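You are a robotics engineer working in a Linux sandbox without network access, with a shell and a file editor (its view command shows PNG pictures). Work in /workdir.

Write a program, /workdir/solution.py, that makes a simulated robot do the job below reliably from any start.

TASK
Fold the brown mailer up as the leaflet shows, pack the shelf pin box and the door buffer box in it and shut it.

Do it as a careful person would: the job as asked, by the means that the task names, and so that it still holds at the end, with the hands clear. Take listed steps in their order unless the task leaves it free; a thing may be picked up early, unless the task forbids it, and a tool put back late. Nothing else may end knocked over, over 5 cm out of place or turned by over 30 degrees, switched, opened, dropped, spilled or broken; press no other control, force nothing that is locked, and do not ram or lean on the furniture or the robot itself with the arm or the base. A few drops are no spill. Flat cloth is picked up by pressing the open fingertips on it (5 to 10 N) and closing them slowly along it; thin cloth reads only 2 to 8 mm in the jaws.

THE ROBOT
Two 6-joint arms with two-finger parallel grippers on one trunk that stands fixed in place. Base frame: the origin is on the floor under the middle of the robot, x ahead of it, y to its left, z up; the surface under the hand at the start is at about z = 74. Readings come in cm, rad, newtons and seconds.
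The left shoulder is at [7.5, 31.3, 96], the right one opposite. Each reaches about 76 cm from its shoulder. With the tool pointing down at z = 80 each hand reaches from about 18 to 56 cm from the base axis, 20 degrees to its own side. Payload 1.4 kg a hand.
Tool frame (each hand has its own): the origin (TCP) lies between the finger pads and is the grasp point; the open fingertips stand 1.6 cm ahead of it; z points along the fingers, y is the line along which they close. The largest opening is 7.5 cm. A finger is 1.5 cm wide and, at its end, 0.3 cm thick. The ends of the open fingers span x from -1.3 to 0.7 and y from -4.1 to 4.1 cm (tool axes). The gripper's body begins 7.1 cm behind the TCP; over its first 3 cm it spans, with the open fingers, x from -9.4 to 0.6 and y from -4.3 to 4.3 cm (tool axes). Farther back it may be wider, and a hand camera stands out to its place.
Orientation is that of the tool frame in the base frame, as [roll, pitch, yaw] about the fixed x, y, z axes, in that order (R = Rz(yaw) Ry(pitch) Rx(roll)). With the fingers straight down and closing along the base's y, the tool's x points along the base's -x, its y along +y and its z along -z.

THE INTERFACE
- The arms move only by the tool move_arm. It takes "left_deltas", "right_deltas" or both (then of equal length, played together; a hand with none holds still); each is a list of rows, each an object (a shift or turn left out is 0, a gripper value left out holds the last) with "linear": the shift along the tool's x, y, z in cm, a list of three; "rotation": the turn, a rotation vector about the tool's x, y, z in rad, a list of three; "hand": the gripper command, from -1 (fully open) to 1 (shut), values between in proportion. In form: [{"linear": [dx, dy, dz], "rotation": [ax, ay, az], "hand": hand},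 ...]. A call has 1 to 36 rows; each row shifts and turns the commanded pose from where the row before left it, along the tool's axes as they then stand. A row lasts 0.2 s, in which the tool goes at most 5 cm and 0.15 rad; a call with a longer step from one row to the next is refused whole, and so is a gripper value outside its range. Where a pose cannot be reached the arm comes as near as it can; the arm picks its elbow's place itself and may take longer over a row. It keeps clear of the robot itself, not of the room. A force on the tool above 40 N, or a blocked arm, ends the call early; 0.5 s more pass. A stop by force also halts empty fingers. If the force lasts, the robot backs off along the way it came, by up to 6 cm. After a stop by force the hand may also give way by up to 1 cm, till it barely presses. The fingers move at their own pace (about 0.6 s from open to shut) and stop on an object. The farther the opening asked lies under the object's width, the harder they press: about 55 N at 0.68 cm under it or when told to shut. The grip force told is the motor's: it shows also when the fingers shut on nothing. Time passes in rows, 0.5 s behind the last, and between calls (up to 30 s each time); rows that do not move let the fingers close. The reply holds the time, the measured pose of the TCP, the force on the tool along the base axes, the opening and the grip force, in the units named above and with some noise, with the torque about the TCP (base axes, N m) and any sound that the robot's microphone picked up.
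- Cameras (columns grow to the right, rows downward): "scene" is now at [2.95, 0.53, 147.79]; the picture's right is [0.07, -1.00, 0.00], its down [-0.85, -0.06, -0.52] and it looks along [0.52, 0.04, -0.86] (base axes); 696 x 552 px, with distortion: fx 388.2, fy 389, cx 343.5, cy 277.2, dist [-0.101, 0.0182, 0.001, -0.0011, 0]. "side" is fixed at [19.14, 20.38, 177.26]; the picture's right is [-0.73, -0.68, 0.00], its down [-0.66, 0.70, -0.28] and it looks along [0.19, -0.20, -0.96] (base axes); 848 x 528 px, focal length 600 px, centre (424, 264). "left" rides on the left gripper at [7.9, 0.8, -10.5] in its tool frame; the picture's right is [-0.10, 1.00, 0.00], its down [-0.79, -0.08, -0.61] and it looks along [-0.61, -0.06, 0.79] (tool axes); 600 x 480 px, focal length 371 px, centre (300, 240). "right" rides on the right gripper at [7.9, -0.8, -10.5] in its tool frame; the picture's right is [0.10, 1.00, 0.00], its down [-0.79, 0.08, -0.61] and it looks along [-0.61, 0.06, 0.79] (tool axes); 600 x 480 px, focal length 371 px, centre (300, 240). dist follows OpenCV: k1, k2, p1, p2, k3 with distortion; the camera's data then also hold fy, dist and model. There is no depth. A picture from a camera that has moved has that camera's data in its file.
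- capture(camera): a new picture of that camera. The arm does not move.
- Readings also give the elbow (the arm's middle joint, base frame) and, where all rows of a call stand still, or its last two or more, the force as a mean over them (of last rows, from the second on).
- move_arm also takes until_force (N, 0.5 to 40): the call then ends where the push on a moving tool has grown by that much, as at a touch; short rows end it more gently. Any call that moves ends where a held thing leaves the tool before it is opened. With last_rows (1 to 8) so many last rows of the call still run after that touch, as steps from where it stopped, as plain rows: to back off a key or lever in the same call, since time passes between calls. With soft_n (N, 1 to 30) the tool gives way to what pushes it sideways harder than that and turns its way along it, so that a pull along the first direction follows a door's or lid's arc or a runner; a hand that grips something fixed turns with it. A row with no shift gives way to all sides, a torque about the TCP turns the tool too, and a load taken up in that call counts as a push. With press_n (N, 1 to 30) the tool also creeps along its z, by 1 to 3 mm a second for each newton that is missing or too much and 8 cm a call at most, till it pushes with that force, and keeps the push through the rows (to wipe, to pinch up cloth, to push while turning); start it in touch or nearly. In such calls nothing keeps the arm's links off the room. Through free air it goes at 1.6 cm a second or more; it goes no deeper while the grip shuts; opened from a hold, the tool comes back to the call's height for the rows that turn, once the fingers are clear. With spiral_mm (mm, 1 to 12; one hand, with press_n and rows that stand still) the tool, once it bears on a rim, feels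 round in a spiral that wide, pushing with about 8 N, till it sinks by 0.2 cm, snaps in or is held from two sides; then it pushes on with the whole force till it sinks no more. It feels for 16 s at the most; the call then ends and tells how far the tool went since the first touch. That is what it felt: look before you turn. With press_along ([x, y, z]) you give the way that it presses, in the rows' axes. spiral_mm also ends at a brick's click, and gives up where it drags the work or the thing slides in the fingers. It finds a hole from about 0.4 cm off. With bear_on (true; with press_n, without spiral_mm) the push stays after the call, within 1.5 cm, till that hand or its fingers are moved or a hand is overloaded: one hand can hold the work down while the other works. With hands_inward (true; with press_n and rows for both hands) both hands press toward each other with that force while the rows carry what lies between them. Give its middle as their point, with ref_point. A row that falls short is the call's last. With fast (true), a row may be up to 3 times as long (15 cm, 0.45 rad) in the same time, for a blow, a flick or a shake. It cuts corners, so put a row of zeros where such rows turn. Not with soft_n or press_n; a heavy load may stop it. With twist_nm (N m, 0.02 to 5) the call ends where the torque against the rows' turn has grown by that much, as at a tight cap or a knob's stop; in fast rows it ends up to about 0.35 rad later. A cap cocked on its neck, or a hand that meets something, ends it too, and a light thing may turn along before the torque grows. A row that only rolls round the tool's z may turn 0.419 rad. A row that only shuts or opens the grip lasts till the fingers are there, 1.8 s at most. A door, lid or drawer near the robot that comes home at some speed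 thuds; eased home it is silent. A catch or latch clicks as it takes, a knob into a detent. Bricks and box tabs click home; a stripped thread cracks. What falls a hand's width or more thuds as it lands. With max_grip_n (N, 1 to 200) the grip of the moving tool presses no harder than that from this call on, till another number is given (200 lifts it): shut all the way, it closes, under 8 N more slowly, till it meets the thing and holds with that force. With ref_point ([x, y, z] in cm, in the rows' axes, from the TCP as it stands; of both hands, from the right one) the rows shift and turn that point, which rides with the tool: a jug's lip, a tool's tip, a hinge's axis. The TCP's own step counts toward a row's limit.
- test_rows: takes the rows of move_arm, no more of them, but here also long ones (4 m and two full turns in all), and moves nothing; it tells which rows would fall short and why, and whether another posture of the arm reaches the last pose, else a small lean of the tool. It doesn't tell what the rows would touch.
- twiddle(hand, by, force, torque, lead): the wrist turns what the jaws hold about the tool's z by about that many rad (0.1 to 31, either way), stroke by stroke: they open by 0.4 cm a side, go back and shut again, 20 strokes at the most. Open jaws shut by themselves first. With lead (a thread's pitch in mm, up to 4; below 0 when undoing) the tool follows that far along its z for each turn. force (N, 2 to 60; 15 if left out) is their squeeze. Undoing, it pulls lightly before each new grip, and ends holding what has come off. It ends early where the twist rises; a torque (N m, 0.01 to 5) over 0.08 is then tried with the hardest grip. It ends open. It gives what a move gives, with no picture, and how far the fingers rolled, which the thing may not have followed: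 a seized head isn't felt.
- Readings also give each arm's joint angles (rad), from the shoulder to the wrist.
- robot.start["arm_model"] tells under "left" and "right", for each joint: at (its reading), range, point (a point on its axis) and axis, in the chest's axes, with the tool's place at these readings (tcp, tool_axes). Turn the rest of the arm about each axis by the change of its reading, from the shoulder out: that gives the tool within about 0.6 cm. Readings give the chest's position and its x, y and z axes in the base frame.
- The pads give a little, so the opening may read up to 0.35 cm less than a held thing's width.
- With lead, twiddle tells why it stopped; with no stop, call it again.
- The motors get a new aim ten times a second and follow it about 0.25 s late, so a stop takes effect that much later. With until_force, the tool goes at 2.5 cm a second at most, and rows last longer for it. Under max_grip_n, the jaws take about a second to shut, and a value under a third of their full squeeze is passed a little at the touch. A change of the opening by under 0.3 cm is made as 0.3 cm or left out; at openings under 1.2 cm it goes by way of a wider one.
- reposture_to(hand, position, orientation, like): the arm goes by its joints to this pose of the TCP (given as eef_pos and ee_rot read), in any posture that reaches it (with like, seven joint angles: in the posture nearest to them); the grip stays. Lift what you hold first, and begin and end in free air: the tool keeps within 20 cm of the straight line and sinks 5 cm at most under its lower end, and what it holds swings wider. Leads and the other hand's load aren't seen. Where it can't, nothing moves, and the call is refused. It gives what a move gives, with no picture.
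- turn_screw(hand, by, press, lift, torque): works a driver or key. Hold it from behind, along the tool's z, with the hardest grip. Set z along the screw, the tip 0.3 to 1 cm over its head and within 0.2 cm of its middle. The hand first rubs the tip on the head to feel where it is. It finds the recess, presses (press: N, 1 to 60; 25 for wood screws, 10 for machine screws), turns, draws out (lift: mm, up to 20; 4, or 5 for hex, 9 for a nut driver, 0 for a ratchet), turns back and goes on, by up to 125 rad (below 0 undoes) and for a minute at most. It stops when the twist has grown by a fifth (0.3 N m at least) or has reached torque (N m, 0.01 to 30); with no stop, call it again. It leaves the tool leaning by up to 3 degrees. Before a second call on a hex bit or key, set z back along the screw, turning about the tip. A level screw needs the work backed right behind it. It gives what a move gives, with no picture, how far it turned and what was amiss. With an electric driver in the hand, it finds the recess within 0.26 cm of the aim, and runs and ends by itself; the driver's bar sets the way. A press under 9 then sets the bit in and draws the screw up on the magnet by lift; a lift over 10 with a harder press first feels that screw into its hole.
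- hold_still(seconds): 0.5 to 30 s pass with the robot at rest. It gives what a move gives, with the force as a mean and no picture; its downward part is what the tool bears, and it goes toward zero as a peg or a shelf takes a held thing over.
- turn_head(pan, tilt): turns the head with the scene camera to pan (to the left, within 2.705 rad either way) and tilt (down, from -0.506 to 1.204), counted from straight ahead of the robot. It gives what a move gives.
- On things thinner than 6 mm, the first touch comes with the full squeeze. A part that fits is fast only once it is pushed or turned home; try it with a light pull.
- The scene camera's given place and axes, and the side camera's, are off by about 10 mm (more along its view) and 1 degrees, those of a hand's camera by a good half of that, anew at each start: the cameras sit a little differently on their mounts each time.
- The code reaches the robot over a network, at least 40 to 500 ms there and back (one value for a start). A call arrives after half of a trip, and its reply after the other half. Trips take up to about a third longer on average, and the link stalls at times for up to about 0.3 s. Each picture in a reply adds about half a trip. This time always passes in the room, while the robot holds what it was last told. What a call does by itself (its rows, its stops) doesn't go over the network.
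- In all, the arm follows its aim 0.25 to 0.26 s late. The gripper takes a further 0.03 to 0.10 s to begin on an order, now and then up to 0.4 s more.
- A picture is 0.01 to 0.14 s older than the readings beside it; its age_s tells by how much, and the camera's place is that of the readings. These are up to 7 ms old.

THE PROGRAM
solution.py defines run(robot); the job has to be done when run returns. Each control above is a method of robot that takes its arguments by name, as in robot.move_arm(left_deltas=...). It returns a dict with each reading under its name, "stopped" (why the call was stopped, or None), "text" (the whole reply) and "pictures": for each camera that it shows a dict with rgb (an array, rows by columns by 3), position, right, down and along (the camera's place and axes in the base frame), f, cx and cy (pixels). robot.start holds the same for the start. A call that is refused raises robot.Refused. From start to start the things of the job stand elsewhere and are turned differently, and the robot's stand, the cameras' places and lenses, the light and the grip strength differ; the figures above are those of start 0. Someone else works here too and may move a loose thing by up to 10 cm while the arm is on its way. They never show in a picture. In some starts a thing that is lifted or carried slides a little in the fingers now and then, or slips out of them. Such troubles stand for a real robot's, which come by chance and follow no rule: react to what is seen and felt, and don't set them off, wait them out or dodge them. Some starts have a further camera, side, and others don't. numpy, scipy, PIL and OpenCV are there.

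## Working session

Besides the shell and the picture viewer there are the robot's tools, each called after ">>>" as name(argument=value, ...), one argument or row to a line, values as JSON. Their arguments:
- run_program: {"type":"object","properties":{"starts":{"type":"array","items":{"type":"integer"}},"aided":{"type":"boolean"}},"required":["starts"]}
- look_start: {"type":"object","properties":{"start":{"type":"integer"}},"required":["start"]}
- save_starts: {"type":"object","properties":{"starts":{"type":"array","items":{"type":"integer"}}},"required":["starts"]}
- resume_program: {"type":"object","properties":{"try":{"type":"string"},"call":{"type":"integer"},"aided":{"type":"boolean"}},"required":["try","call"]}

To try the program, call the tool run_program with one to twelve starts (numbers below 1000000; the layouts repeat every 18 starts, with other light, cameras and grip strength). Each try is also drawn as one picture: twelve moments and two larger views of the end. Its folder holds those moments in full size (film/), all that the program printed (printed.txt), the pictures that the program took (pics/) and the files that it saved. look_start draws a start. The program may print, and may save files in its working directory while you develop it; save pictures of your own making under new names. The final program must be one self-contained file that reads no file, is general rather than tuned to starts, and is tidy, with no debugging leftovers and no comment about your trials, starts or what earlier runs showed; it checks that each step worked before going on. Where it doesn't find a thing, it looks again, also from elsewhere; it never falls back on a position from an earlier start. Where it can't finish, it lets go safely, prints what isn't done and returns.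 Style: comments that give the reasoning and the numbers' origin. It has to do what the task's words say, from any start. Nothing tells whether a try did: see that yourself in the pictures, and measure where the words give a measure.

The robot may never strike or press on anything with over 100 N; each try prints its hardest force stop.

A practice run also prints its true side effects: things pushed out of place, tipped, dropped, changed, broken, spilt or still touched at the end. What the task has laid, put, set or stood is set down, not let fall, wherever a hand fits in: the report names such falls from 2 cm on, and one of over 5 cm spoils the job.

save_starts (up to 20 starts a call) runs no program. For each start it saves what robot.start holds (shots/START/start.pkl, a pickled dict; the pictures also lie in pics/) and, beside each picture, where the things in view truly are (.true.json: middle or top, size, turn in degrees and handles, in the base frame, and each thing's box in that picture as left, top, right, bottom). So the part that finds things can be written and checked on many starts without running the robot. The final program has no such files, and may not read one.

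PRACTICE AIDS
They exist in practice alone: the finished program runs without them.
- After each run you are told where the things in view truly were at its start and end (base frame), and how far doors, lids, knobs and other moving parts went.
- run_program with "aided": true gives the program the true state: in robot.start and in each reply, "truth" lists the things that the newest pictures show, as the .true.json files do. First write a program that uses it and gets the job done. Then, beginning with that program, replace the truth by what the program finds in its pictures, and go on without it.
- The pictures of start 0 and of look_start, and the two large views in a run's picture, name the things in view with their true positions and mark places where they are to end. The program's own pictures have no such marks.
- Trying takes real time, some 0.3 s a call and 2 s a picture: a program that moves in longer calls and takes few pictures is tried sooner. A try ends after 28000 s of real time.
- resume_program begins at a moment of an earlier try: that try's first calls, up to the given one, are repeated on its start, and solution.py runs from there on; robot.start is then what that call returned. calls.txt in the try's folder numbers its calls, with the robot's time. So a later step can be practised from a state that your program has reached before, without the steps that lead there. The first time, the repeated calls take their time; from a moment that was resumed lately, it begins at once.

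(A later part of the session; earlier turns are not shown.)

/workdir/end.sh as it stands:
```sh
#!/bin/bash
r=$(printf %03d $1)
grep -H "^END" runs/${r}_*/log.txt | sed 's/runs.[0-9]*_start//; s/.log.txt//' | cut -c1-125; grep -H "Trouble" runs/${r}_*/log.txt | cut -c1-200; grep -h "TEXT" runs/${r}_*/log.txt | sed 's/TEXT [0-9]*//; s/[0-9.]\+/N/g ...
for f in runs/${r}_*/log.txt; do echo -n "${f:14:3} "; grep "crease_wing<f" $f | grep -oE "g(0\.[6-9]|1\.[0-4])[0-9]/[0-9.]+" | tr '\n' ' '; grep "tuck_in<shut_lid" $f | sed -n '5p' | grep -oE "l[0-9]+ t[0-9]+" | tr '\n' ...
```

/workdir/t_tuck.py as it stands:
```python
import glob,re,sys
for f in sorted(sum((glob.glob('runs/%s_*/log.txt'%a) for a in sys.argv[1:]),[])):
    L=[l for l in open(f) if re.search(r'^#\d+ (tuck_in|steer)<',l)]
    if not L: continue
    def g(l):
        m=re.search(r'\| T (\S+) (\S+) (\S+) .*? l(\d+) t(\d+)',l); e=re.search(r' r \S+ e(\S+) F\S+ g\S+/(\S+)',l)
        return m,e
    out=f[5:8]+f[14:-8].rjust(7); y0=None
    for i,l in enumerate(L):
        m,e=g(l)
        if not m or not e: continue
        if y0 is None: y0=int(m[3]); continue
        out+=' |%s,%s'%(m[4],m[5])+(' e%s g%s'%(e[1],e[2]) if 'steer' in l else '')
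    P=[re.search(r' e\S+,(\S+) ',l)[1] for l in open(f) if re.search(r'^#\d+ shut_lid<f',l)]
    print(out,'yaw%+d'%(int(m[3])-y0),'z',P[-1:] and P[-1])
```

```bash
cd /workdir; python3 t_tuck.py 113; ./end.sh 113
```

```text
113 129082 |61,54 |67,119 e0.5,0.2,0.4 g2.6 |71,118 e0.5,0.4,0.7 g2.0 |70,102 yaw+2 z -0.3
113 144036 |64,55 |72,117 e0.5,0.1,-0.3 g6.2 |74,115 e0.5,0.1,-0.5 g1.8 |73,102 yaw+2 z -0.7
113 144748 |63,55 |69,118 e0.7,-0.3,0.1 g1.7 |72,116 e0.7,-0.2,0.0 g2.6 |71,102 yaw+3 z -0.4
113 188147 |63,54 |71,114 e0.7,0.1,-0.0 g2.8 |74,112 e0.8,0.3,-0.0 g1.5 |74,101 yaw+3 z -0.6
113 389546 |62,55 |68,120 e0.2,0.0,0.0 g2.3 |71,118 e0.3,0.2,0.2 g2.0 |70,103 yaw+2 z -0.4
113 431985 |62,55 |69,115 e0.2,0.0,0.3 g1.6 |73,113 e0.3,0.1,0.3 g1.9 |71,102 yaw+2 z -0.2
113 518335 |64,55 |72,115 e0.4,0.0,-0.0 g3.7 |75,113 e0.4,0.2,-0.0 g2.7 |74,101 yaw+2 z -0.4
113 622881 |64,55 |71,118 e0.2,0.2,0.1 g3.7 |74,118 e0.2,0.5,0.1 g3.3 |72,102 yaw+2 z -0.3
113 672323 |63,54 |71,116 e0.5,-0.2,-0.1 g2.6 |73,113 e0.5,-0.2,-0.1 g2.7 |71,102 yaw+2 z -0.4
113 756726 |63,54 |69,118 e0.2,0.1,0.1 g1.9 |72,117 e0.0,0.2,0.3 g2.4 |71,102 yaw+2 z -0.4
113 879319 |63,54 |69,120 e-0.1,0.5,0.1 g2.9 |72,119 e-0.1,0.7,0.1 g2.7 |71,102 yaw+1 z -0.4
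113 959780 |62,54 |67,118 e0.6,-0.0,0.4 g1.7 |71,118 e0.5,0.2,0.7 g2.4 |70,102 yaw+3 z -0.2
129082:END [] #386 t1031 T 42.6 0.2 -91 f89 b91 l90 t89 E90,90,90,90 L90,90,90 R90,88,91 W90,92 s[42.7, 4.3, 75.2]179 d[42.8,
144036:END [] #393 t1034 T 42.1 -0.8 -93 f89 b91 l91 t88 E90,90,90,90 L90,91,88 R90,90,90 W90,91 s[42.5, 3.2, 75.2]177 d[42.1
144748:END [] #395 t1071 T 40.3 1.6 -90 f89 b91 l91 t89 E90,90,90,90 L90,91,88 R90,90,90 W92,91 s[40.7, 5.6, 75.2]179 d[40.7,
188147:END [] #387 t1019 T 42.9 0.5 -88 f89 b91 l91 t89 E90,90,90,90 L90,91,89 R90,89,90 W92,92 s[43.1, 4.5, 75.2]1 d[43.2, -
389546:END [] #402 t1053 T 40.4 1.7 -87 f89 b91 l91 t89 E90,90,90,90 L90,92,87 R90,90,89 W91,92 s[40.4, 5.5, 75.2]-178 d[41.1
431985:END [] #429 t1235 T 42.2 0.3 -88 f89 b91 l89 t91 E90,90,90,90 L90,92,88 R90,89,91 W93,93 s[42.4, 4.3, 75.2]-178 d[42.8
518335:END [] #401 t1182 T 42.8 1.3 -87 f89 b91 l91 t89 E90,90,90,90 L90,92,88 R90,90,89 W92,93 s[43.0, 5.2, 75.2]3 d[43.4, -
622881:END [] #427 t1113 T 42.2 0.7 -90 f89 b91 l91 t89 E90,90,90,90 L90,92,88 R90,91,89 W92,92 s[42.5, 4.6, 75.2]-180 d[42.7
672323:END [] #449 t1147 T 40.2 0.1 -86 f89 b91 l91 t89 E90,90,90,90 L90,94,86 R90,90,90 W91,90 s[40.4, 4.2, 75.2]3 d[40.9, -
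756726:END [] #430 t1127 T 41.1 -0.6 -93 f89 b91 l91 t89 E90,90,90,90 L90,90,89 R90,90,89 W91,91 s[42.2, 3.3, 75.2]-3 d[40.9,
879319:END [] #402 t1078 T 40.4 1.1 -93 f89 b91 l91 t89 E90,90,90,90 L90,91,88 R90,92,87 W91,92 s[40.7, 5.1, 75.2]177 d[40.4,
959780:END [] #394 t1077 T 41.9 0.0 -89 f89 b91 l90 t89 E90,90,90,90 L90,94,86 R90,90,90 W91,91 s[42.2, 3.7, 75.2]-180 d[41.8
runs/113_start431985/log.txt:Trouble while trying to fold the right side over and click it home: the right side is not between the fingers
runs/113_start622881/log.txt:Trouble while trying to fold up the front wall: stopped in row 4 (left hand): the force on the tool passed its limit at 40 N (the readings are from after the stop); the co
runs/113_start622881/log.txt:Trouble while trying to pack the shelf pin box: the fingers don't hold the shelf pin box across its width
runs/113_start672323/log.txt:Trouble while trying to fold up the front wall: stopped in row 36 (left hand): the force on the tool passed its limit at 42 N (the readings are from after the stop); the c
runs/113_start672323/log.txt:Trouble while trying to pack the shelf pin box: stopped in row 6 (left hand): the held thing left the tool; the commanded pose is now the measured one
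     24     heard: click, click
      2     stopped in row N (left hand): the force on the tool passed its limit at N N (the readings are from after the stop); the commanded pose is now the measured one
      1     the left forearm leant on something, up to N N
      1     stopped in row N (left hand): the held thing left the tool; the commanded pose is now the measured one
      1     left hand out of reach, approached as far as the arm can: row N (row N: joint N at its end (N is at the shoulder); short by N cm and N rad)
129 g0.90/2.0 g0.97/2.2 l70 t102 51.7(50.5) 71.5(70.5) 88.6(90.3) 
144 g1.02/1.9 g0.98/1.8 l73 t102 54.0(52.8) 73.8(72.7) 89.1(91.1) 
144 g0.91/1.6 g0.93/1.9 l71 t102 53.3(52.2) 72.2(71.3) 89.4(90.8) 
188 g0.88/2.1 g0.84/2.1 l74 t101 52.6(51.5) 74.6(73.7) 88.9(90.8) 
389 g0.93/2.0 g0.96/1.7 l70 t103 52.8(51.8) 71.4(70.3) 88.4(90.6) 
431 g0.85/1.6 g1.04/1.9 l71 t102 51.6(50.4) 72.7(71.3) 90.1(89.1) 
518 g1.01/1.4 g1.03/1.9 l74 t101 53.2(52.4) 74.4(74.0) 88.1(91.0) 
622 g0.93/1.9 g1.02/1.9 l72 t102 54.3(52.7) 73.2(72.2) 90.1(91.0) 
672 g0.98/1.9 g1.06/1.3 l71 t102 53.2(52.0) 72.4(71.3) 90.9(90.6) 
756 g0.95/1.6 g1.01/1.8 l71 t102 52.7(52.0) 71.4(71.3) 86.0(91.0) 
879 g1.02/2.3 g1.05/1.7 l71 t102 53.5(52.5) 71.9(71.0) 88.8(91.0) 
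959 g1.02/1.7 g0.95/2.6 l70 t102 52.6(51.4) 71.2(70.3) 89.5(90.5) 
```

```bash
cd /workdir && grep -l "leant on" runs/*/log.txt runs/*/printed.txt runs/*/calls.txt 2>/dev/null; grep -n -B8 -A10 "leant on" runs/113_*/log.txt | cut -c1-260 | sed 's/runs.113_start//'
```

```text
runs/035_start4/log.txt
runs/045_start4/log.txt
runs/046_start4/log.txt
runs/057_start0/log.txt
runs/066_start2/log.txt
runs/066_start3/log.txt
runs/066_start7/log.txt
runs/074_start182/log.txt
runs/078_start195/log.txt
runs/093_start637/log.txt
runs/094_start638/log.txt
runs/094_start717/log.txt
runs/106_start721/log.txt
runs/106_start729/log.txt
runs/113_start622881/log.txt
622881/log.txt-377-#373 hold_by_front<crease_tuck l -10.7,-6.7,21.3 e0.1,-0.0,-0.2 F-0,-1,1 g3.98/0.1 | T 42.7 0.8 -91 f90 b90 l-2 E90,90,90,90 L90,92,88 R90,91,89 W92,92
622881/log.txt-378-#374 pinch<hold_by_front l -10.6,-6.5,9.5 e0.2,0.2,-0.0 F0,-0,1 g3.98/0.0 | T 42.7 0.8 -91 f90 b90 l-2 E90,90,90,90 L90,92,88 R90,91,89 W92,92
622881/log.txt-379-#375 pinch<hold_by_front l -6.3,-6.6,3.9 e0.2,0.1,-0.1 F-1,0,3 g3.98/0.1 | T 42.7 0.8 -91 f90 b90 l-2 E90,90,90,90 L90,92,88 R90,91,89 W92,92
622881/log.txt-380-#376 shut<shut_on_card l -6.4,-6.5,3.8 e0.1,0.2,-0.2 F-0,-2,1 g0.25/55.7 | T 42.8 0.8 -91 f90 b90 l-2 E90,90,90,90 L90,92,88 R90,91,89 W92,92
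622881/log.txt-381-#377 hold_by_front<crease_tuck l -6.3,-6.4,3.8 e0.2,0.2,-0.2 F0,0,14 g0.25/55.9 | T 42.8 0.8 -91 f90 b90 l-2 E90,90,90,90 L90,92,88 R90,91,89 W92,92
622881/log.txt-382-#378 pinch<crease_tuck r 7.9,5.5,27.2 e-0.2,-0.2,0.0 F4,-6,-4 g6.00/0.1 | T 42.8 0.8 -91 f90 b90 l-2 E90,90,90,90 L90,92,88 R90,91,89 W92,92
622881/log.txt-383-#379 pinch<crease_tuck r 5.8,7.0,23.2 e-0.2,0.1,0.4 F2,-2,0 g6.00/0.0 | T 42.8 0.8 -91 f90 b90 l-2 E90,90,90,90 L90,92,88 R90,91,89 W92,92
622881/log.txt-384-#380 shut<shut_on_card r 5.8,6.4,22.9 e-0.2,-0.6,0.1 F-1,1,4 g0.23/28.6 | T 42.8 0.8 -91 f90 b90 t13 E90,90,90,90 L90,92,88 R90,91,89 W92,92
622881/log.txt:385:   TEXT 382 the left forearm leant on something, up to 5 N
622881/log.txt-386-#382 crease_tuck<f r 6.0,2.3,21.1 e0.0,0.4,0.3 F-3,7,0 g0.23/28.5 | T 42.7 0.6 -92 f90 b90 l5 t60 E90,90,90,90 L90,92,88 R90,91,89 W92,92
622881/log.txt-387-#383 let_go<crease_tuck l -6.2,-6.6,3.7 e0.3,0.1,-0.3 F0,1,-1 g3.05/0.1 | T 42.6 0.6 -93 f90 b90 l5 t60 E90,90,90,90 L90,92,88 R90,91,89 W92,92
622881/log.txt-388-#384 let_go<crease_tuck l -11.2,-6.2,10.0 e0.3,0.4,-0.3 F1,2,-1 g3.05/0.2 | T 42.6 0.6 -92 f90 b90 l5 t60 E90,90,90,90 L90,92,88 R90,91,89 W92,92
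622881/log.txt-389-#385 crease_tuck<f r 5.9,2.7,21.2 e-0.1,0.1,0.1 F1,-2,-0 g0.23/28.1 | T 42.5 0.9 -92 f90 b90 l3 t59 E90,90,90,90 L90,92,88 R90,91,89 W92,92
622881/log.txt-390-#386 let_go<crease_tuck r 5.9,2.7,21.2 e-0.1,0.1,0.2 F2,-2,-1 g3.52/0.0 | T 42.5 0.9 -92 f90 b90 l2 t55 E90,90,90,90 L90,92,88 R90,91,89 W92,92
622881/log.txt-391-#387 let_go<crease_tuck r 7.8,-1.3,23.3 e-0.3,0.1,0.1 F-3,3,0 g3.52/0.0 | T 42.5 0.9 -92 f90 b91 l2 t55 E90,90,90,90 L90,92,88 R90,91,89 W92,92
622881/log.txt-392-#388 wait 0.5 | T 42.5 0.9 -92 f90 b91 l2 t55 E90,90,90,90 L90,92,88 R90,91,89 W92,92
622881/log.txt-393-STEP shut the lid #388 t993 T 42.5 0.9 -92 f90 b91 l2 t55 E90,90,90,90 L90,92,88 R90,91,89 W92,92 s[42.8, 4.8, 75.2]179 d[42.8, -3.0, 75.2]179
622881/log.txt-394-#389 park<look l -44.5,-20.9,24.5 e0.4,0.2,-0.5 F-1,-0,-2 g7.50/0.0 r 47.1,-18.8,24.8 e-0.1,-0.0,-0.2 F-1,-1,-3 g7.50/0.0 | T 42.5 0.9 -92 f90 b91 l2 t55 E90,90,90,90 L90,92,88 R90,91,89 W92,92
622881/log.txt-395-  LOOK 41.7 0.6 -92 f90 b90 l5 t55 E90,90,90,90 L90,90,90 R90,90,90 W92,92 | T 42.5 0.9 -92 f90 b91 l2 t55 E90,90,90,90 L90,92,88 R90,91,89 W92,92
```

```bash
cd /workdir && grep -n -B9 -A4 "passed its limit" runs/113_start622881/log.txt | cut -c1-230 | head -30;  echo; grep -n -B9 -A4 "passed its limit" runs/113_start672323/log.txt | cut -c1-230 | head -30; cat src/c3_walls.py
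```

```text
86-#96 park<look l -45.9,-18.3,25.1 e0.1,0.4,0.1 F-0,1,-2 g7.45/0.0 r 46.1,-18.7,24.4 e0.1,0.0,-0.6 F1,3,2 g7.47/0.1 | T 41.5 0.5 -91 f11 b74 l-42 E0,-9,0,-9 W0,19
87-  LOOK 40.6 0.3 -91 f12 b72 l-44 E0,-10,0,-10 W0,18 | T 41.5 0.5 -91 f11 b74 l-42 E0,-9,0,-9 W0,19
88-#98 press<sweep_front_wall l -3.7,2.4,9.5 e-0.2,0.2,0.2 F-2,-3,1 g0.00/42.9 | T 41.5 0.5 -91 f11 b73 l-42 E0,-9,0,-9 W0,19
89-#99 press<sweep_front_wall l -3.5,2.3,1.9 e0.0,0.1,0.4 F0,0,2 g0.00/43.1 | T 41.5 0.5 -91 f11 b73 l-42 E0,-9,0,-9 W0,19
90-#100 press<sweep_front_wall l -3.4,1.7,0.2 e0.1,-0.5,-0.1 F-2,-0,29 g0.00/43.7 | T 41.5 0.5 -91 f11 b73 l-42 E0,-9,0,-9 W0,19
91-#101 sweep_front_wall<fold_front_wall r 4.3,-14.9,8.9 e0.3,0.0,-0.3 F0,0,1 g0.00/40.5 | T 41.5 0.5 -91 f11 b73 l-42 E0,-9,0,-9 W0,19
92-#102 sweep_front_wall<fold_front_wall r 4.4,-14.9,0.3 e0.4,-1.1,0.1 F2,-7,12 g0.00/41.4 | T 41.5 0.5 -91 f11 b73 l-42 E0,-9,0,-9 W0,19
93-#103 sweep<sweep_front_wall r 4.4,-11.0,4.3 e0.4,-1.6,-0.2 F-2,-6,4 g0.00/41.6 l -3.4,2.0,0.2 e0.1,-0.2,-0.1 F-4,6,30 g0.00/43.5 | T 41.6 0.5 -90 f50 b73 l-42 E0,-9,0,-9 W0,19
94-#104 sweep<sweep_front_wall r 4.4,-14.0,0.3 e0.4,-0.4,0.1 F1,-4,11 g0.00/41.6 l -3.4,1.8,0.3 e0.1,-0.4,0.0 F-1,-2,28 g0.00/42.4 | T 41.6 0.5 -90 f21 b73 l-42 E0,-9,0,-9 W0,19
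95:   TEXT 105 stopped in row 4 (left hand): the force on the tool passed its limit at 40 N (the readings are from after the stop); the commanded pose is now the measured one
96-#105 sweep<sweep_front_wall r 4.3,-12.8,0.4 e0.0,-0.0,-0.0 F-1,1,-1 g0.00/40.8 l -3.1,2.2,0.7 e0.0,-0.0,-0.0 F-2,1,11 g0.05/3.5 | T 41.8 0.4 -90 f21 b73 l-42 E0,-9,0,-9 W0,19
97:Trouble while trying to fold up the front wall: stopped in row 4 (left hand): the force on the tool passed its limit at 40 N (the readings are from after the stop); the commanded pose is now the measured one
98-#106 let_go<retreat l -2.9,2.8,0.8 e0.1,0.6,0.1 F-2,-0,10 g2.52/0.1 | T 41.5 0.3 -90 f21 b72 l-43 E0,-9,0,-9 W0,19
99-#107 let_go<retreat l -7.5,1.2,4.2 e-0.7,-1.0,-1.1 F1,1,-2 g2.55/0.1 | T 41.5 0.3 -90 f21 b72 l-43 E0,-9,0,-9 W0,19
100-#108 retreat l -7.3,1.5,9.3 e-0.5,-0.7,-1.0 F0,1,-2 g2.55/0.1 | T 41.5 0.3 -90 f21 b72 l-43 E0,-9,0,-9 W0,19
101-#109 retreat l -44.8,-19.6,26.9 e0.5,0.0,1.9 F-0,0,1 g7.45/0.1 | T 41.5 0.3 -90 f21 b72 l-43 E0,-9,0,-9 W0,19

85-STEP fold up the front wall #94 t234 T 39.6 1.0 -93 f12 b73 l-40 W0,19 s[39.7, 41.1, 74.9]-25 d[35.8, -40.3, 74.9]-22
86-  LOOK 40.3 0.8 -93 f12 b73 l-38 E0,-10,0,-10 W0,18 | T 39.6 1.0 -93 f12 b73 l-40 W0,19
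87-#96 press<sweep_front_wall l -3.9,1.9,9.2 e-0.4,-0.3,-0.1 F-0,-1,1 g0.00/41.5 | T 39.6 1.0 -93 f12 b73 l-40 W0,19
88-#97 press<sweep_front_wall l -3.7,2.0,1.4 e-0.2,-0.2,-0.1 F0,-0,2 g0.00/42.2 | T 39.6 1.0 -93 f12 b73 l-40 W0,19
89-#98 press<sweep_front_wall l -3.6,1.6,0.4 e-0.1,-0.6,0.1 F-3,-1,33 g0.00/41.7 | T 39.6 1.0 -93 f12 b73 l-40 W0,19
90-#99 sweep_front_wall<fold_front_wall r 4.2,-15.0,9.4 e0.2,-0.0,0.2 F1,0,1 g0.00/43.9 | T 39.6 1.0 -93 f12 b73 l-40 W0,19
91-#100 sweep_front_wall<fold_front_wall r 4.3,-13.8,0.3 e0.3,-0.0,0.1 F2,-2,2 g0.00/43.8 | T 39.6 1.0 -93 f12 b73 l-40 W0,19
92-#101 sweep<sweep_front_wall r 4.0,-10.5,4.8 e-0.0,-1.0,0.3 F-2,-7,3 g0.00/43.7 l -3.5,1.6,0.3 e-0.0,-0.6,-0.0 F-6,5,35 g0.00/41.6 | T 39.6 1.0 -93 f58 b73 l-40 W0,19
93-#102 sweep<sweep_front_wall r 4.1,-13.6,0.3 e0.1,-0.1,0.1 F2,-2,1 g0.00/43.9 l -3.6,1.6,0.3 e-0.1,-0.6,-0.0 F-2,0,33 g0.00/41.5 | T 39.6 1.0 -93 f26 b73 l-40 W0,19
94:   TEXT 103 stopped in row 36 (left hand): the force on the tool passed its limit at 42 N (the readings are from after the stop); the commanded pose is now the measured one
95-#103 sweep<sweep_front_wall r 4.1,-3.6,4.4 e0.0,-0.0,-0.0 F-0,-1,1 g0.00/44.0 l -3.1,2.3,0.8 e0.0,0.0,0.0 F-3,-2,11 g0.05/2.8 | T 40.4 1.0 -92 f121 b72 l-40 W0,19
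96:Trouble while trying to fold up the front wall: stopped in row 36 (left hand): the force on the tool passed its limit at 42 N (the readings are from after the stop); the commanded pose is now the measured one
97-#104 let_go<retreat l -3.0,2.8,0.8 e0.0,0.6,0.0 F-2,-0,8 g2.52/0.0 | T 40.6 1.0 -91 f118 b72 l-40 W0,19
98-#105 let_go<retreat l -7.6,1.2,4.2 e-0.8,-1.1,-1.3 F2,4,-2 g2.54/0.1 | T 44.6 1.5 -84 f70 b71 l-40 W0,19
99-#106 retreat l -7.3,1.4,9.3 e-0.4,-0.8,-1.2 F-0,-1,-2 g2.54/0.0 | T 44.6 1.5 -84 f70 b71 l-40 W0,19
100-   TEXT 107 left hand out of reach, approached as far as the arm can: row 14 (row 14: joint 4 at its end (1 is at the shoulder); short by 0.8 cm and 0.035 rad)


# ---------------------------------------------------------------- back wall and front wall
# A crease is elastic for some 13 degrees and then yields under a steady moment. Let go, it
# keeps a good half of its greatest bend, and some more if it was held there for a while.
# So each fold is taken far past its place.

# Moment under which a crease gives way, N cm; about 2 for each cm of its length.
YIELD = {"wall": 42, "side": 26, "ear": 11}
FOLDED = {"back": 8, "lid": 8}      # how unsure these creases are while the lid leans back


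def flat_x(job):
    """Where the blank lies for the back wall: the wing within reach, the base clear of the deck."""
    return np.clip(job.far_limit - TUCK_Y - TUCK, 27, 29.7)


def box_x(job):
    """Where the rest is done: the front wall's edge clear of the deck, the leaning lid clear of the leaflet."""
    return np.clip(job.far_limit - 20, 40.2, 40.7)


def by_one_finger(job, hand, point, lean, gap, push, which, forward=0):
    """A pose from the end of its inner finger (which = 1) or outer finger (-1), with the jaws across the mailer."""
    outward = vec(SIGN[hand] * cos(lean), 0, -sin(lean))
    return job.pose(point + which * outward * (gap + FINGER) / 2, leaning(hand, lean, forward), -ALONG_Y, gap, push)


def curl_wing(job, y, squeeze):
    """Gives the right wing a first bend. One fingertip stands beside its crease, and the hand rolls
    about it while the other pad has the wing's edge by friction alone. Tells whether that held."""
    rig, inset, shut = job.rig, (OPEN - WING) / 2, WING - 0.7
    pivot = vec(WING_X - inset - FINGER, y, CARD)

    def rolled(lean, width, gap, down, up):
        normal = vec(-sin(lean), 0, cos(lean))
        lever = vec(cos(lean), 0, sin(lean)) * (width / 2 + FINGER)
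        return job.pose(pivot + lever, sin(19) * ALONG_Y - cos(19) * normal, -ALONG_Y, gap,
                        normal * up - UP * down, np.cross(lever, normal * up + UP * down))

    level = -np.degrees(CARD / OPEN)
    pivot[2] += job.press({"right": rolled(level, OPEN, OPEN, 0, 0)}, 10)["right"]
    rig.move("right", rolled(level, OPEN, OPEN, 25, -4))
    # The outer finger slides up to the edge only while it bears lightly on the table, so it is relieved by degrees.
    rig.move("right", *[rolled(lean, OPEN - inset, shut, 25, up) for lean, up in np.linspace((level, -4), (1, 5), 22)],
             max_grip_n=squeeze)
    width = rig.opening("right")
    rig.move("right", rolled(10, width, shut, 25, 5), step=0.7)
    held = rig.opening("right") > shut + 0.3
    if held:
        with suppress(Stopped):
            rig.move("right", rolled(28, width, shut, 25, 5), step=0.9)
    free = rig.goal["right"].eased().but(gap=OPEN)
    rig.move("right", free.shifted(0.5 * UP), free.shifted(4 * UP), max_grip_n=FULL_GRIP)
    return held


def scoop_wing(job):
    """The lower finger slides over the table, under the bent wing, and raises it into the jaws."""
    rig = job.rig

    def at(x, z, push=(0, 0, 0), gap=5):
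        return by_one_finger(job, "right", vec(WING_X + x, 20.5, z), 55, gap, push, -1)

    rig.move("right", at(WING + 2, 3), step=1.5)
    rig.move("right", at(WING + 1.6, 0.2), at(WING + 1.6, 0.2, (0, 0, -3)), step=0.5)
    rig.move("right", at(WING + 0.6, 0.2, (-2, 0, -3)), at(WING - 1.2, 0.2, (-3, 0, -2)),
             at(2.7, 1.7, (-1, 0, 3)), step=0.35)
    job.shut_on_card("right", at(2.7, 1.7, gap=0), 20)


def on_wing(job, back, lid, wing, slant, moments=(0, 0), gap=0):
    """The right hand on the right wing, putting these moments on the back wall's and the lid's crease."""
    pose = job.pose((12.9, 20.5, CARD / 2), (-cos(slant), -sin(slant), 0), -ALONG_Y, gap,
                    panel="right wing", back=back, lid=lid, **{"right wing": wing})
    levers = job.local(pose.tip)[1:] - [(HALF_Y, 0), (HALF_Y + WALL * cos(back), WALL * sin(back))]
    # Least effort, with 10 N cm of twist counted as 1 N.
    along, up, twist = np.linalg.lstsq(np.c_[-levers[:, 1], levers[:, 0], [10, 10]], vec(*moments), rcond=None)[0]
    rot = turn(UP, job.shape["yaw"])
    return pose.but(push=rot @ vec(0, along, up), twist=rot @ vec(10 * twist, 0, 0))


def take_wing(job):
    """Gets the right wing between the pads, whether it lies flat or stands in the air."""
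    if "back" in job.shape:
        angles = job.shape["back"], job.shape["lid"], job.shape["right wing"]
        job.pinch("right", on_wing(job, *angles, 0, gap=6), 20, 5)
        return
    if not any(curl_wing(job, y, squeeze) for y, squeeze in ((20, 13), (21, 16), (19.5, 11))):
        raise Trouble("the wing's edge slips off the pad")
    scoop_wing(job)


def back_wall_stands(job):
    job.look([{"back": back, "lid": lid} for back, lid in ((72, -40), (45, -20), (40, 0), (20, 0), (0, 0))], **FOLDED)
    return job.shape["back"] > 52 and job.shape["lid"] < -25


def fold_back_wall(job):
    """The wall is too low to take hold of, so the lid is its handle, and gets bent backward for that."""
    rig = job.rig
    if "back" in job.shape:
        if back_wall_stands(job):
            return
        put_mailer(job, flat_x(job), **FOLDED)
    else:
        put_mailer(job, flat_x(job))
    job.press({"left": job.pose((-5, -2.2, CARD), leaning("left", 11), -ALONG_X)}, 22)
    held = rig.pose("left").tip
    take_wing(job)
    if job.shape.get("lid", 0) > -20:
        job.shape.update({"back": 30, "lid": 0, "right wing": 15})
        rig.move("right", *[on_wing(job, *a) for a in ((15, 5, 40, 5, (40, 20)), (45, 6, 40, 15, (42, 20)),
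                                                       (82, 6, 30, 22, (42, 20)), (50, 3, 35, 25, (5, 0)))], step=1)
        job.still_holds("right")
        # Lid and wall now stand in one line, and only a twist of the hand can break that backward.
        rig.move("right", *[on_wing(job, *a) for a in ((48, -10, 35, 25, (0, -35)), (52, -28, 35, 25, (5, -40)),
                                                       (75, -38, 25, 28, (30, -40)))], step=1, max_grip_n=FULL_GRIP)
    job.shape.update(back=65, lid=-40)
    rig.move("right", on_wing(job, 100, -48, 15, 33, (42, -40)), on_wing(job, 135, -70, 10, 42, (45, -40)),
             on_wing(job, 144, -77, 10, 44, (55, -40)), step=1, max_grip_n=FULL_GRIP)
    rig.wait(20)
    rig.move("right", on_wing(job, 120, -62, 18, 35, (20, -20)), on_wing(job, 88, -42, 35, 24), step=1)
    job.still_holds("right")
    # Both hands take the mailer away from the deck. The holder's tip tells where it has got to.
    onward = vec(box_x(job) - job.shape["x"], 0, 0)
    eased = rig.goal["left"].but(push=(0, 0, -9))
    rig.move("left", eased)
    rig.move_together({"right": [rig.goal["right"], *[rig.goal["right"].shifted(onward)] * 2],
                       "left": [eased.but(push=(5, 0, -9)), eased.shifted(onward).but(push=(5, 0, -9)),
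                                eased.shifted(onward)]}, step=0.8)
    job.shape = changed(job.shape, ("x", "y"), rig.pose("left").tip - held)
    job.shape.update({"left back ear": -10, "right back ear": -10})
    job.lift_off("left")
    crease_front_wall(job)
    if not back_wall_stands(job):
        raise Trouble("the back wall sprang back")


def crease_front_wall(job):
    """With the front wall held down and the base raised by the wing, that crease gets a first bend."""
    rig = job.rig
    job.press({"left": job.pose((-6, -8.8, CARD), leaning("left", 20, 6), -ALONG_X)}, 24)
    held, (rot, shift) = rig.goal["right"].eased(), placements(job.shape)["base"]
    axis, pivot = rot[:, 0], shift - HALF_Y * rot[:, 1]

    def raised(angle, moment):
        lever = turn(axis, angle) @ (held.tip - pivot)
        onward = np.cross(axis, lever)
        return held.but(tip=pivot + lever, rot=turn(axis, angle) @ held.rot, push=moment * onward / (onward @ onward))

    rig.move("right", *[raised(angle, YIELD["wall"]) for angle in (2, 10, 20, 30, 42)], step=1, max_grip_n=FULL_GRIP)
    rig.wait(5)
    rig.move("right", raised(25, 20), raised(10, 0), raised(0, 0), step=1.5)
    free = held.but(gap=4)
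    rig.move("right", free, free, free, job.shifted(free, 4, -2.5, 2))
    job.lift_off("left")
    job.shape.update({"front": 12, "right wing": 18})


def on_front_wall(job, angle, moment=YIELD["wall"], clear=0):
    """The right hand's closed fingers behind the front wall, 1.5 cm from its edge."""
    along, normal, crease = vec(0, -cos(angle), sin(angle)), vec(0, sin(angle), cos(angle)), vec(4, -HALF_Y, CARD / 2)
    if angle <= 90:
        edge = crease + WALL * along
        tip = edge - vec(0, 0.65 + clear, min(np.interp(angle, [20, 70], [2.2, 1.6]), edge[2] - 0.2))
        # While the wall lies low only friction lifts it, which takes a push toward the crease.
        push = moment / WALL * (normal - along * np.interp(angle, [20, 60], [1.05, 0]))
    else:
        tip = crease + (WALL - 1.5) * along - normal * CARD / 2 - 0.5 * sin(angle) * ALONG_Y
        push = moment / (WALL - 1.5) * normal
    fingers = leaning("right", np.interp(angle, [20, 90], [10, 36]), np.interp(angle, [20, 60], [5, 0]))
    return job.pose(tip, fingers, ALONG_X, push=push)


def sweep_front_wall(job, farthest):
    rig = job.rig
    job.press({"left": job.pose((-3.5, 2.2, CARD), leaning("left", 37), -ALONG_X)}, 26)
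    holding, angle = rig.goal["left"], job.shape["front"]

    def sweep(poses, step):
        """The holder pushes against the sweeping hand, so that the table needn't."""
        rig.move_together({"right": poses, "left": [holding.but(push=holding.push - pose.push * [1, 1, 0])
                                                    for pose in poses]}, step=step)

    start = on_front_wall(job, angle, 0, 1.5)
    rig.travel(right=start.shifted(9 * UP))
    rig.move("right", start, on_front_wall(job, angle, 0, 0.3), step=1.5)
    if angle < 25:
        # The fingers roll up toward the edge as it rises, so they back off once and go in deeper.
        sweep([on_front_wall(job, a) for a in np.linspace(angle, 70, 8)], 0.5)
        sweep([on_front_wall(job, *a) for a in ((55, 20), (35, 0), (20, 0, 1.2), (20, 0, 0.3))], 1)
        angle = 20
    sweep([on_front_wall(job, a) for a in np.linspace(angle, farthest - 7, 12)]
          + [on_front_wall(job, farthest, 60)], 0.5)
    if rig.lag("right") < 2:
        rig.wait(30)
        sweep([on_front_wall(job, *a) for a in ((130, 30), (110, 20), (90, 10), (65, 0))], 2.5)
    job.lift_off("right")
    rig.move("right", job.shifted(rig.goal["right"], 7, 0, 0))
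    job.lift_off("left")


def fold_front_wall(job):
    """The wall has to end upright within some degrees, else the sides jam on its ears."""
    for farthest in (142, 146, 152, 158):
        put_mailer(job, box_x(job), 1.1, **FOLDED)
        if job.shape.get("front", 0) < 6:
            take_wing(job)
            crease_front_wall(job)
            job.look(**FOLDED)
        sweep_front_wall(job, farthest)
        job.shape.update({"left front ear": -10, "right front ear": -10})
        job.inspect("right", 11, 15, [{"front": angle} for angle in (86, 70, 45, 25, 5)])
        if job.shape["front"] > 83.5:
            return
    raise Trouble("the front wall springs back")
```

```bash
cd /workdir && for f in runs/07[48]_*/log.txt runs/09[34]_*/log.txt runs/106_*/log.txt; do grep -H -A1 "leant on" $f | cut -c1-190; done; grep -c "leant" runs/{095,098,099,107}_*/calls.txt | grep -v ":0"; sed -n 1,167p src/c1_job.py
```

```text
runs/074_start182/log.txt:   TEXT 358 the left forearm leant on something, up to 4 N
runs/074_start182/log.txt-#358 crease_tuck<f r 6.4,2.0,21.1 e0.4,0.2,0.3 F-3,7,1 g0.23 | T 42.7 -0.3 -94 f90 b90 l4 t61 E90,90,90,90 L90,94,86 R90,90,90 W100,100
runs/078_start195/log.txt:   TEXT 300 the right forearm leant on something, up to 4 N
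runs/078_start195/log.txt-#302 crease_wing<f l -11.4,3.2,14.8 e-0.0,-0.2,-0.0 F0,-1,-4 g0.25 | T 42.3 0.9 -90 f91 b89 E90,90,90,90 L90,90,89 R90,91,89 W63,18
runs/093_start637/log.txt:   TEXT 355 the left forearm leant on something, up to 5 N
runs/093_start637/log.txt-#355 crease_tuck<f r 6.4,2.5,20.7 e0.4,0.7,-0.0 F-4,8,0 g0.22/30.2 | T 43.7 0.4 -93 f90 b90 l5 t60 E90,90,90,90 L90,91,88 R90,91,88 W92,91
runs/093_start637/log.txt:   TEXT 356 the left forearm leant on something, up to 4 N
runs/093_start637/log.txt-#356 let_go<crease_tuck l -6.2,-6.5,3.8 e0.3,0.2,-0.2 F0,-1,0 g3.06/0.2 | T 43.7 0.5 -93 f90 b90 l6 t59 E90,90,90,90 L90,91,88 R90,91,88 W92,91
runs/094_start638/log.txt:   TEXT 308 the right forearm leant on something, up to 4 N
runs/094_start638/log.txt-#310 crease_wing<f l -11.7,3.1,14.5 e-0.3,-0.3,-0.3 F2,2,-4 g0.25/24.2 | T 41.7 2.2 -89 f91 b89 l-2 E90,90,90,90 L90,90,90 R90,90,89 W62,19
runs/094_start717/log.txt:   TEXT 307 the right forearm leant on something, up to 4 N
runs/094_start717/log.txt-#309 crease_wing<f l -11.6,3.0,14.4 e-0.3,-0.5,-0.4 F0,-1,-4 g0.23/23.6 | T 41.7 1.1 -90 f91 b89 E90,90,90,90 L90,90,89 R90,90,89 W63,19
runs/106_start721/log.txt:   TEXT 311 the right forearm leant on something, up to 5 N
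runs/106_start721/log.txt-#313 crease_wing<f l -11.3,3.6,14.3 e0.1,0.2,-0.5 F4,4,-3 g0.27/24.8 | T 41.3 0.1 -91 f90 b89 l2 E90,90,90,90 L90,92,87 R90,92,87 W63,19
runs/106_start729/log.txt:   TEXT 340 the left forearm leant on something, up to 4 N
runs/106_start729/log.txt-#340 crease_tuck<f r 6.2,2.3,20.9 e0.2,0.5,0.1 F-3,6,1 g0.23/27.9 | T 43.8 0.8 -94 f90 b90 l5 t60 E90,90,90,90 L90,92,87 R90,90,89 W92,91


# ---------------------------------------------------------------- the job's state, and moves that many steps use

ALONG_X, ALONG_Y = vec(1, 0, 0), vec(0, 1, 0)
OTHER = {"left": "right", "right": "left"}
PARKED = {hand: Pose((22, -46 * SIGN[hand], 99), DOWN, OPEN) for hand in HANDS}     # out of the head's view
FINGER = 0.3        # thickness at the end
FULL_GRIP = 200     # lifts the limit on the grip


def leaning(hand, outward, forward=0):
    """The fingers' direction when the hand leans to its own side, and points forward from below it."""
    return vec(-SIGN[hand] * sin(outward), cos(outward) * sin(forward), -cos(outward) * cos(forward))


def best_fit(view, fits):
    """Of (shape, share) pairs. The first is the one expected, and wins where the picture hardly tells them apart."""
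    return max(fits, key=lambda fit: card_covered(view, fit[0]) + 100 * fit[1] + 8 * (fit is fits[0]))


class Job:
    """The robot and the mailer as last seen. Points and directions are in the mailer frame."""

    def __init__(self, rig):
        self.rig = rig
        self.shape = {}
        self.far_limit = None       # the x that the flat blank must keep short of
        self.hand_for = {}          # item -> hand
        self.retrying = False       # whether the step at hand may be half done

    def pose(self, tip, fingers, camera, gap=0.0, push=(0, 0, 0), twist=(0, 0, 0), panel="base", **creases):
        """A hand's pose, given on a panel; creases are angles that differ from those seen."""
        rot, shift = placements({**self.shape, **creases})[panel]
        return Pose(rot @ tip + shift, rot @ axes(vec(*fingers), vec(*camera)), gap, rot @ push, rot @ twist)

    def frame(self, panel, **creases):
        """(R, t) that takes a point of the flat blank to the mailer frame."""
        rot, shift = placements({**self.shape, **creases, "x": 0, "y": 0, "yaw": 0})[panel]
        return rot, shift - TABLE * UP

    def shifted(self, pose, *by):
        return pose.shifted(turn(UP, self.shape["yaw"]) @ by)

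    def local(self, point):
        rot, shift = placements(self.shape)["base"]
        return rot.T @ (point - shift)

    def tip(self, hand):
        return self.local(self.rig.pose(hand).tip)

    def park(self):
        away = {hand: pose for hand, pose in PARKED.items() if self.rig.goal[hand].rows_to(pose, 1) > 1}
        if away:
            self.rig.travel(**away)

    def look(self, guesses=({},), **loose):
        """Parks, and finds the mailer again. Returns the picture.

        guesses are the ways that it may stand folded, and loose tells how unsure a crease is."""
        self.park()
        found, enough = None, 0.42      # a right fit has some 0.7 of its outline on an edge
        for within, spin, pan in ((4, 12, 0), (16, 48, 0), (25, 180, 0.25), (25, 180, -0.25)):
            if pan:
                self.rig.turn_head(pan)
            view = self.rig.look("scene")
            if pan:
                self.rig.turn_head(0)
            yaws = self.shape["yaw"] + np.arange(-spin, spin + 1, 4)
            fits = [refine_mailer([view], search_mailer(view, {**self.shape, **guess}, yaws, within), loose)
                    for guess in guesses]
            shape, share = best_fit(view, fits)
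            if share > enough:
                found, enough = (shape, view), share + 0.03
            if share > 0.58:
                break
        if not found:
            raise Trouble("the mailer's outline is not as expected")
        self.shape, view = found
        return view

    def inspect(self, hand, x, z, guesses):
        """Measures creases that the head can't see by the mailer's outline in the picture of a hand beside it."""
        self.rig.travel(**{OTHER[hand]: PARKED[OTHER[hand]]})
        self.rig.travel(**{hand: self.pose((SIGN[hand] * x, 0, z), -UP, SIGN[hand] * ALONG_X, OPEN)})
        view, loose = self.rig.look(hand), dict.fromkeys(guesses[0], 12)
        fits = [refine_mailer([view], {**self.shape, **guess}, loose, (40, 24, 12, 6, 4)) for guess in guesses]
        # A fit that has run far from its guess has caught on some other edge.
        near = [fit for fit, guess in zip(fits, guesses) if all(abs(fit[0][c] - guess[c]) < 25 for c in guess)]
        shape, _ = best_fit(view, near or fits)
        self.shape.update({crease: shape[crease] for crease in loose})

    def press(self, poses, force):
        """Sets fingertips down from above. Returns how much higher than thought each met something."""
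        self.rig.travel(**{hand: pose.shifted(9 * UP) for hand, pose in poses.items()})
        self.rig.move_together({hand: [pose.shifted(1.2 * UP)] for hand, pose in poses.items()})
        self.rig.move_together({hand: [pose, pose.but(push=-force * UP)] for hand, pose in poses.items()}, step=0.4)
        return {hand: self.rig.above_goal(hand) for hand in poses}

    def lift_off(self, *hands):
        eased = {hand: self.rig.goal[hand].eased() for hand in hands}
        self.rig.move_together({hand: [pose, pose.shifted(UP), pose.shifted(9 * UP)] for hand, pose in eased.items()})

    def shut_on_card(self, hand, pose, force):
        self.rig.shut(hand, pose.but(gap=0), force)
        self.still_holds(hand)

    def still_holds(self, hand):
        """The jaws read about 0.22 cm on card, and 0 on nothing."""
        if self.rig.opening(hand) < 0.1:
            raise Trouble(f"there is no card between the {hand} hand's fingers")

    def pinch(self, hand, pose, force, back=7):
        """Comes in along the open fingers and takes a panel by its faces."""
        self.rig.travel(**{hand: pose.back(back)})
        self.rig.move(hand, pose, step=1.5)
        self.shut_on_card(hand, pose, force)

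    def let_go(self, hand, gap=3, back=8):
        """Opens the jaws a little and draws them off along the fingers."""
        free = self.rig.goal[hand].eased()
        self.rig.move(hand, free, *[free.but(gap=gap)] * 4)
        self.rig.move(hand, free.but(gap=gap).back(back), max_grip_n=FULL_GRIP)

    def retreat(self):
        """After trouble: both hands give up what they hold or press on, and draw back."""
        for hand in HANDS:
            if self.rig.goal[hand].rows_to(PARKED[hand], 1) > 1:
                self.rig.goal[hand] = pose = self.rig.pose(hand)
                for move in (lambda: self.let_go(hand, min(pose.gap + 2.5, OPEN), 6),
                             lambda: self.rig.move(hand, self.rig.goal[hand].shifted(5 * UP)),
                             lambda: self.rig.travel(**{hand: PARKED[hand]})):
                    with suppress(Trouble):
                        move()


def survey(job):
    """Finds the blank and the leaflet, and calibrates arms and cameras on the blank."""
    rig = job.rig
    job.park()
    rig.mounts["scene"] = np.zeros(6)
    for pan in (0, 0.25, -0.25):
        rig.turn_head(pan)
        scene = rig.look("scene")
        shape = search_mailer(scene, {"x": 42, "y": 0, "yaw": 0}, np.arange(-180, 180, 5), 45)
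        shape, error, share = refine_blank(scene, shape)
        if share > 0.6:     # a right fit has some 0.9 of the outline on an edge
            break
    else:
        raise Trouble("the flat blank is not in sight")
    rig.mounts["scene"] = error
    rot, shift = placements(shape)["base"]
    views = {hand: [] for hand in HANDS}
    for hand in HANDS:
        for pose in viewing_poses(rig, hand, shift + 4 * rot[:, 1]):
            rig.travel(**{hand: pose})
            views[hand].append(rig.look(hand))
        job.park()
    scene = rig.look("scene")
    rig.turn_head(0)
    again, share = refine_mailer([scene], shape)
    if share < 0.5 or np.abs(mailer_edges(again) - mailer_edges(shape)).max() > 1:
        raise Trouble("the blank moved while it was being looked at")
    job.shape = calibrate(rig, scene, views, again)
    # Without sight of the leaflet, only the room that the blank takes up now is known to be free.
    leaflet, reach = find_leaflet(job.look()), mailer_edges(job.shape)[..., 0].max()
    job.far_limit = reach if leaflet is None else max(leaflet - 1.5, reach)
```

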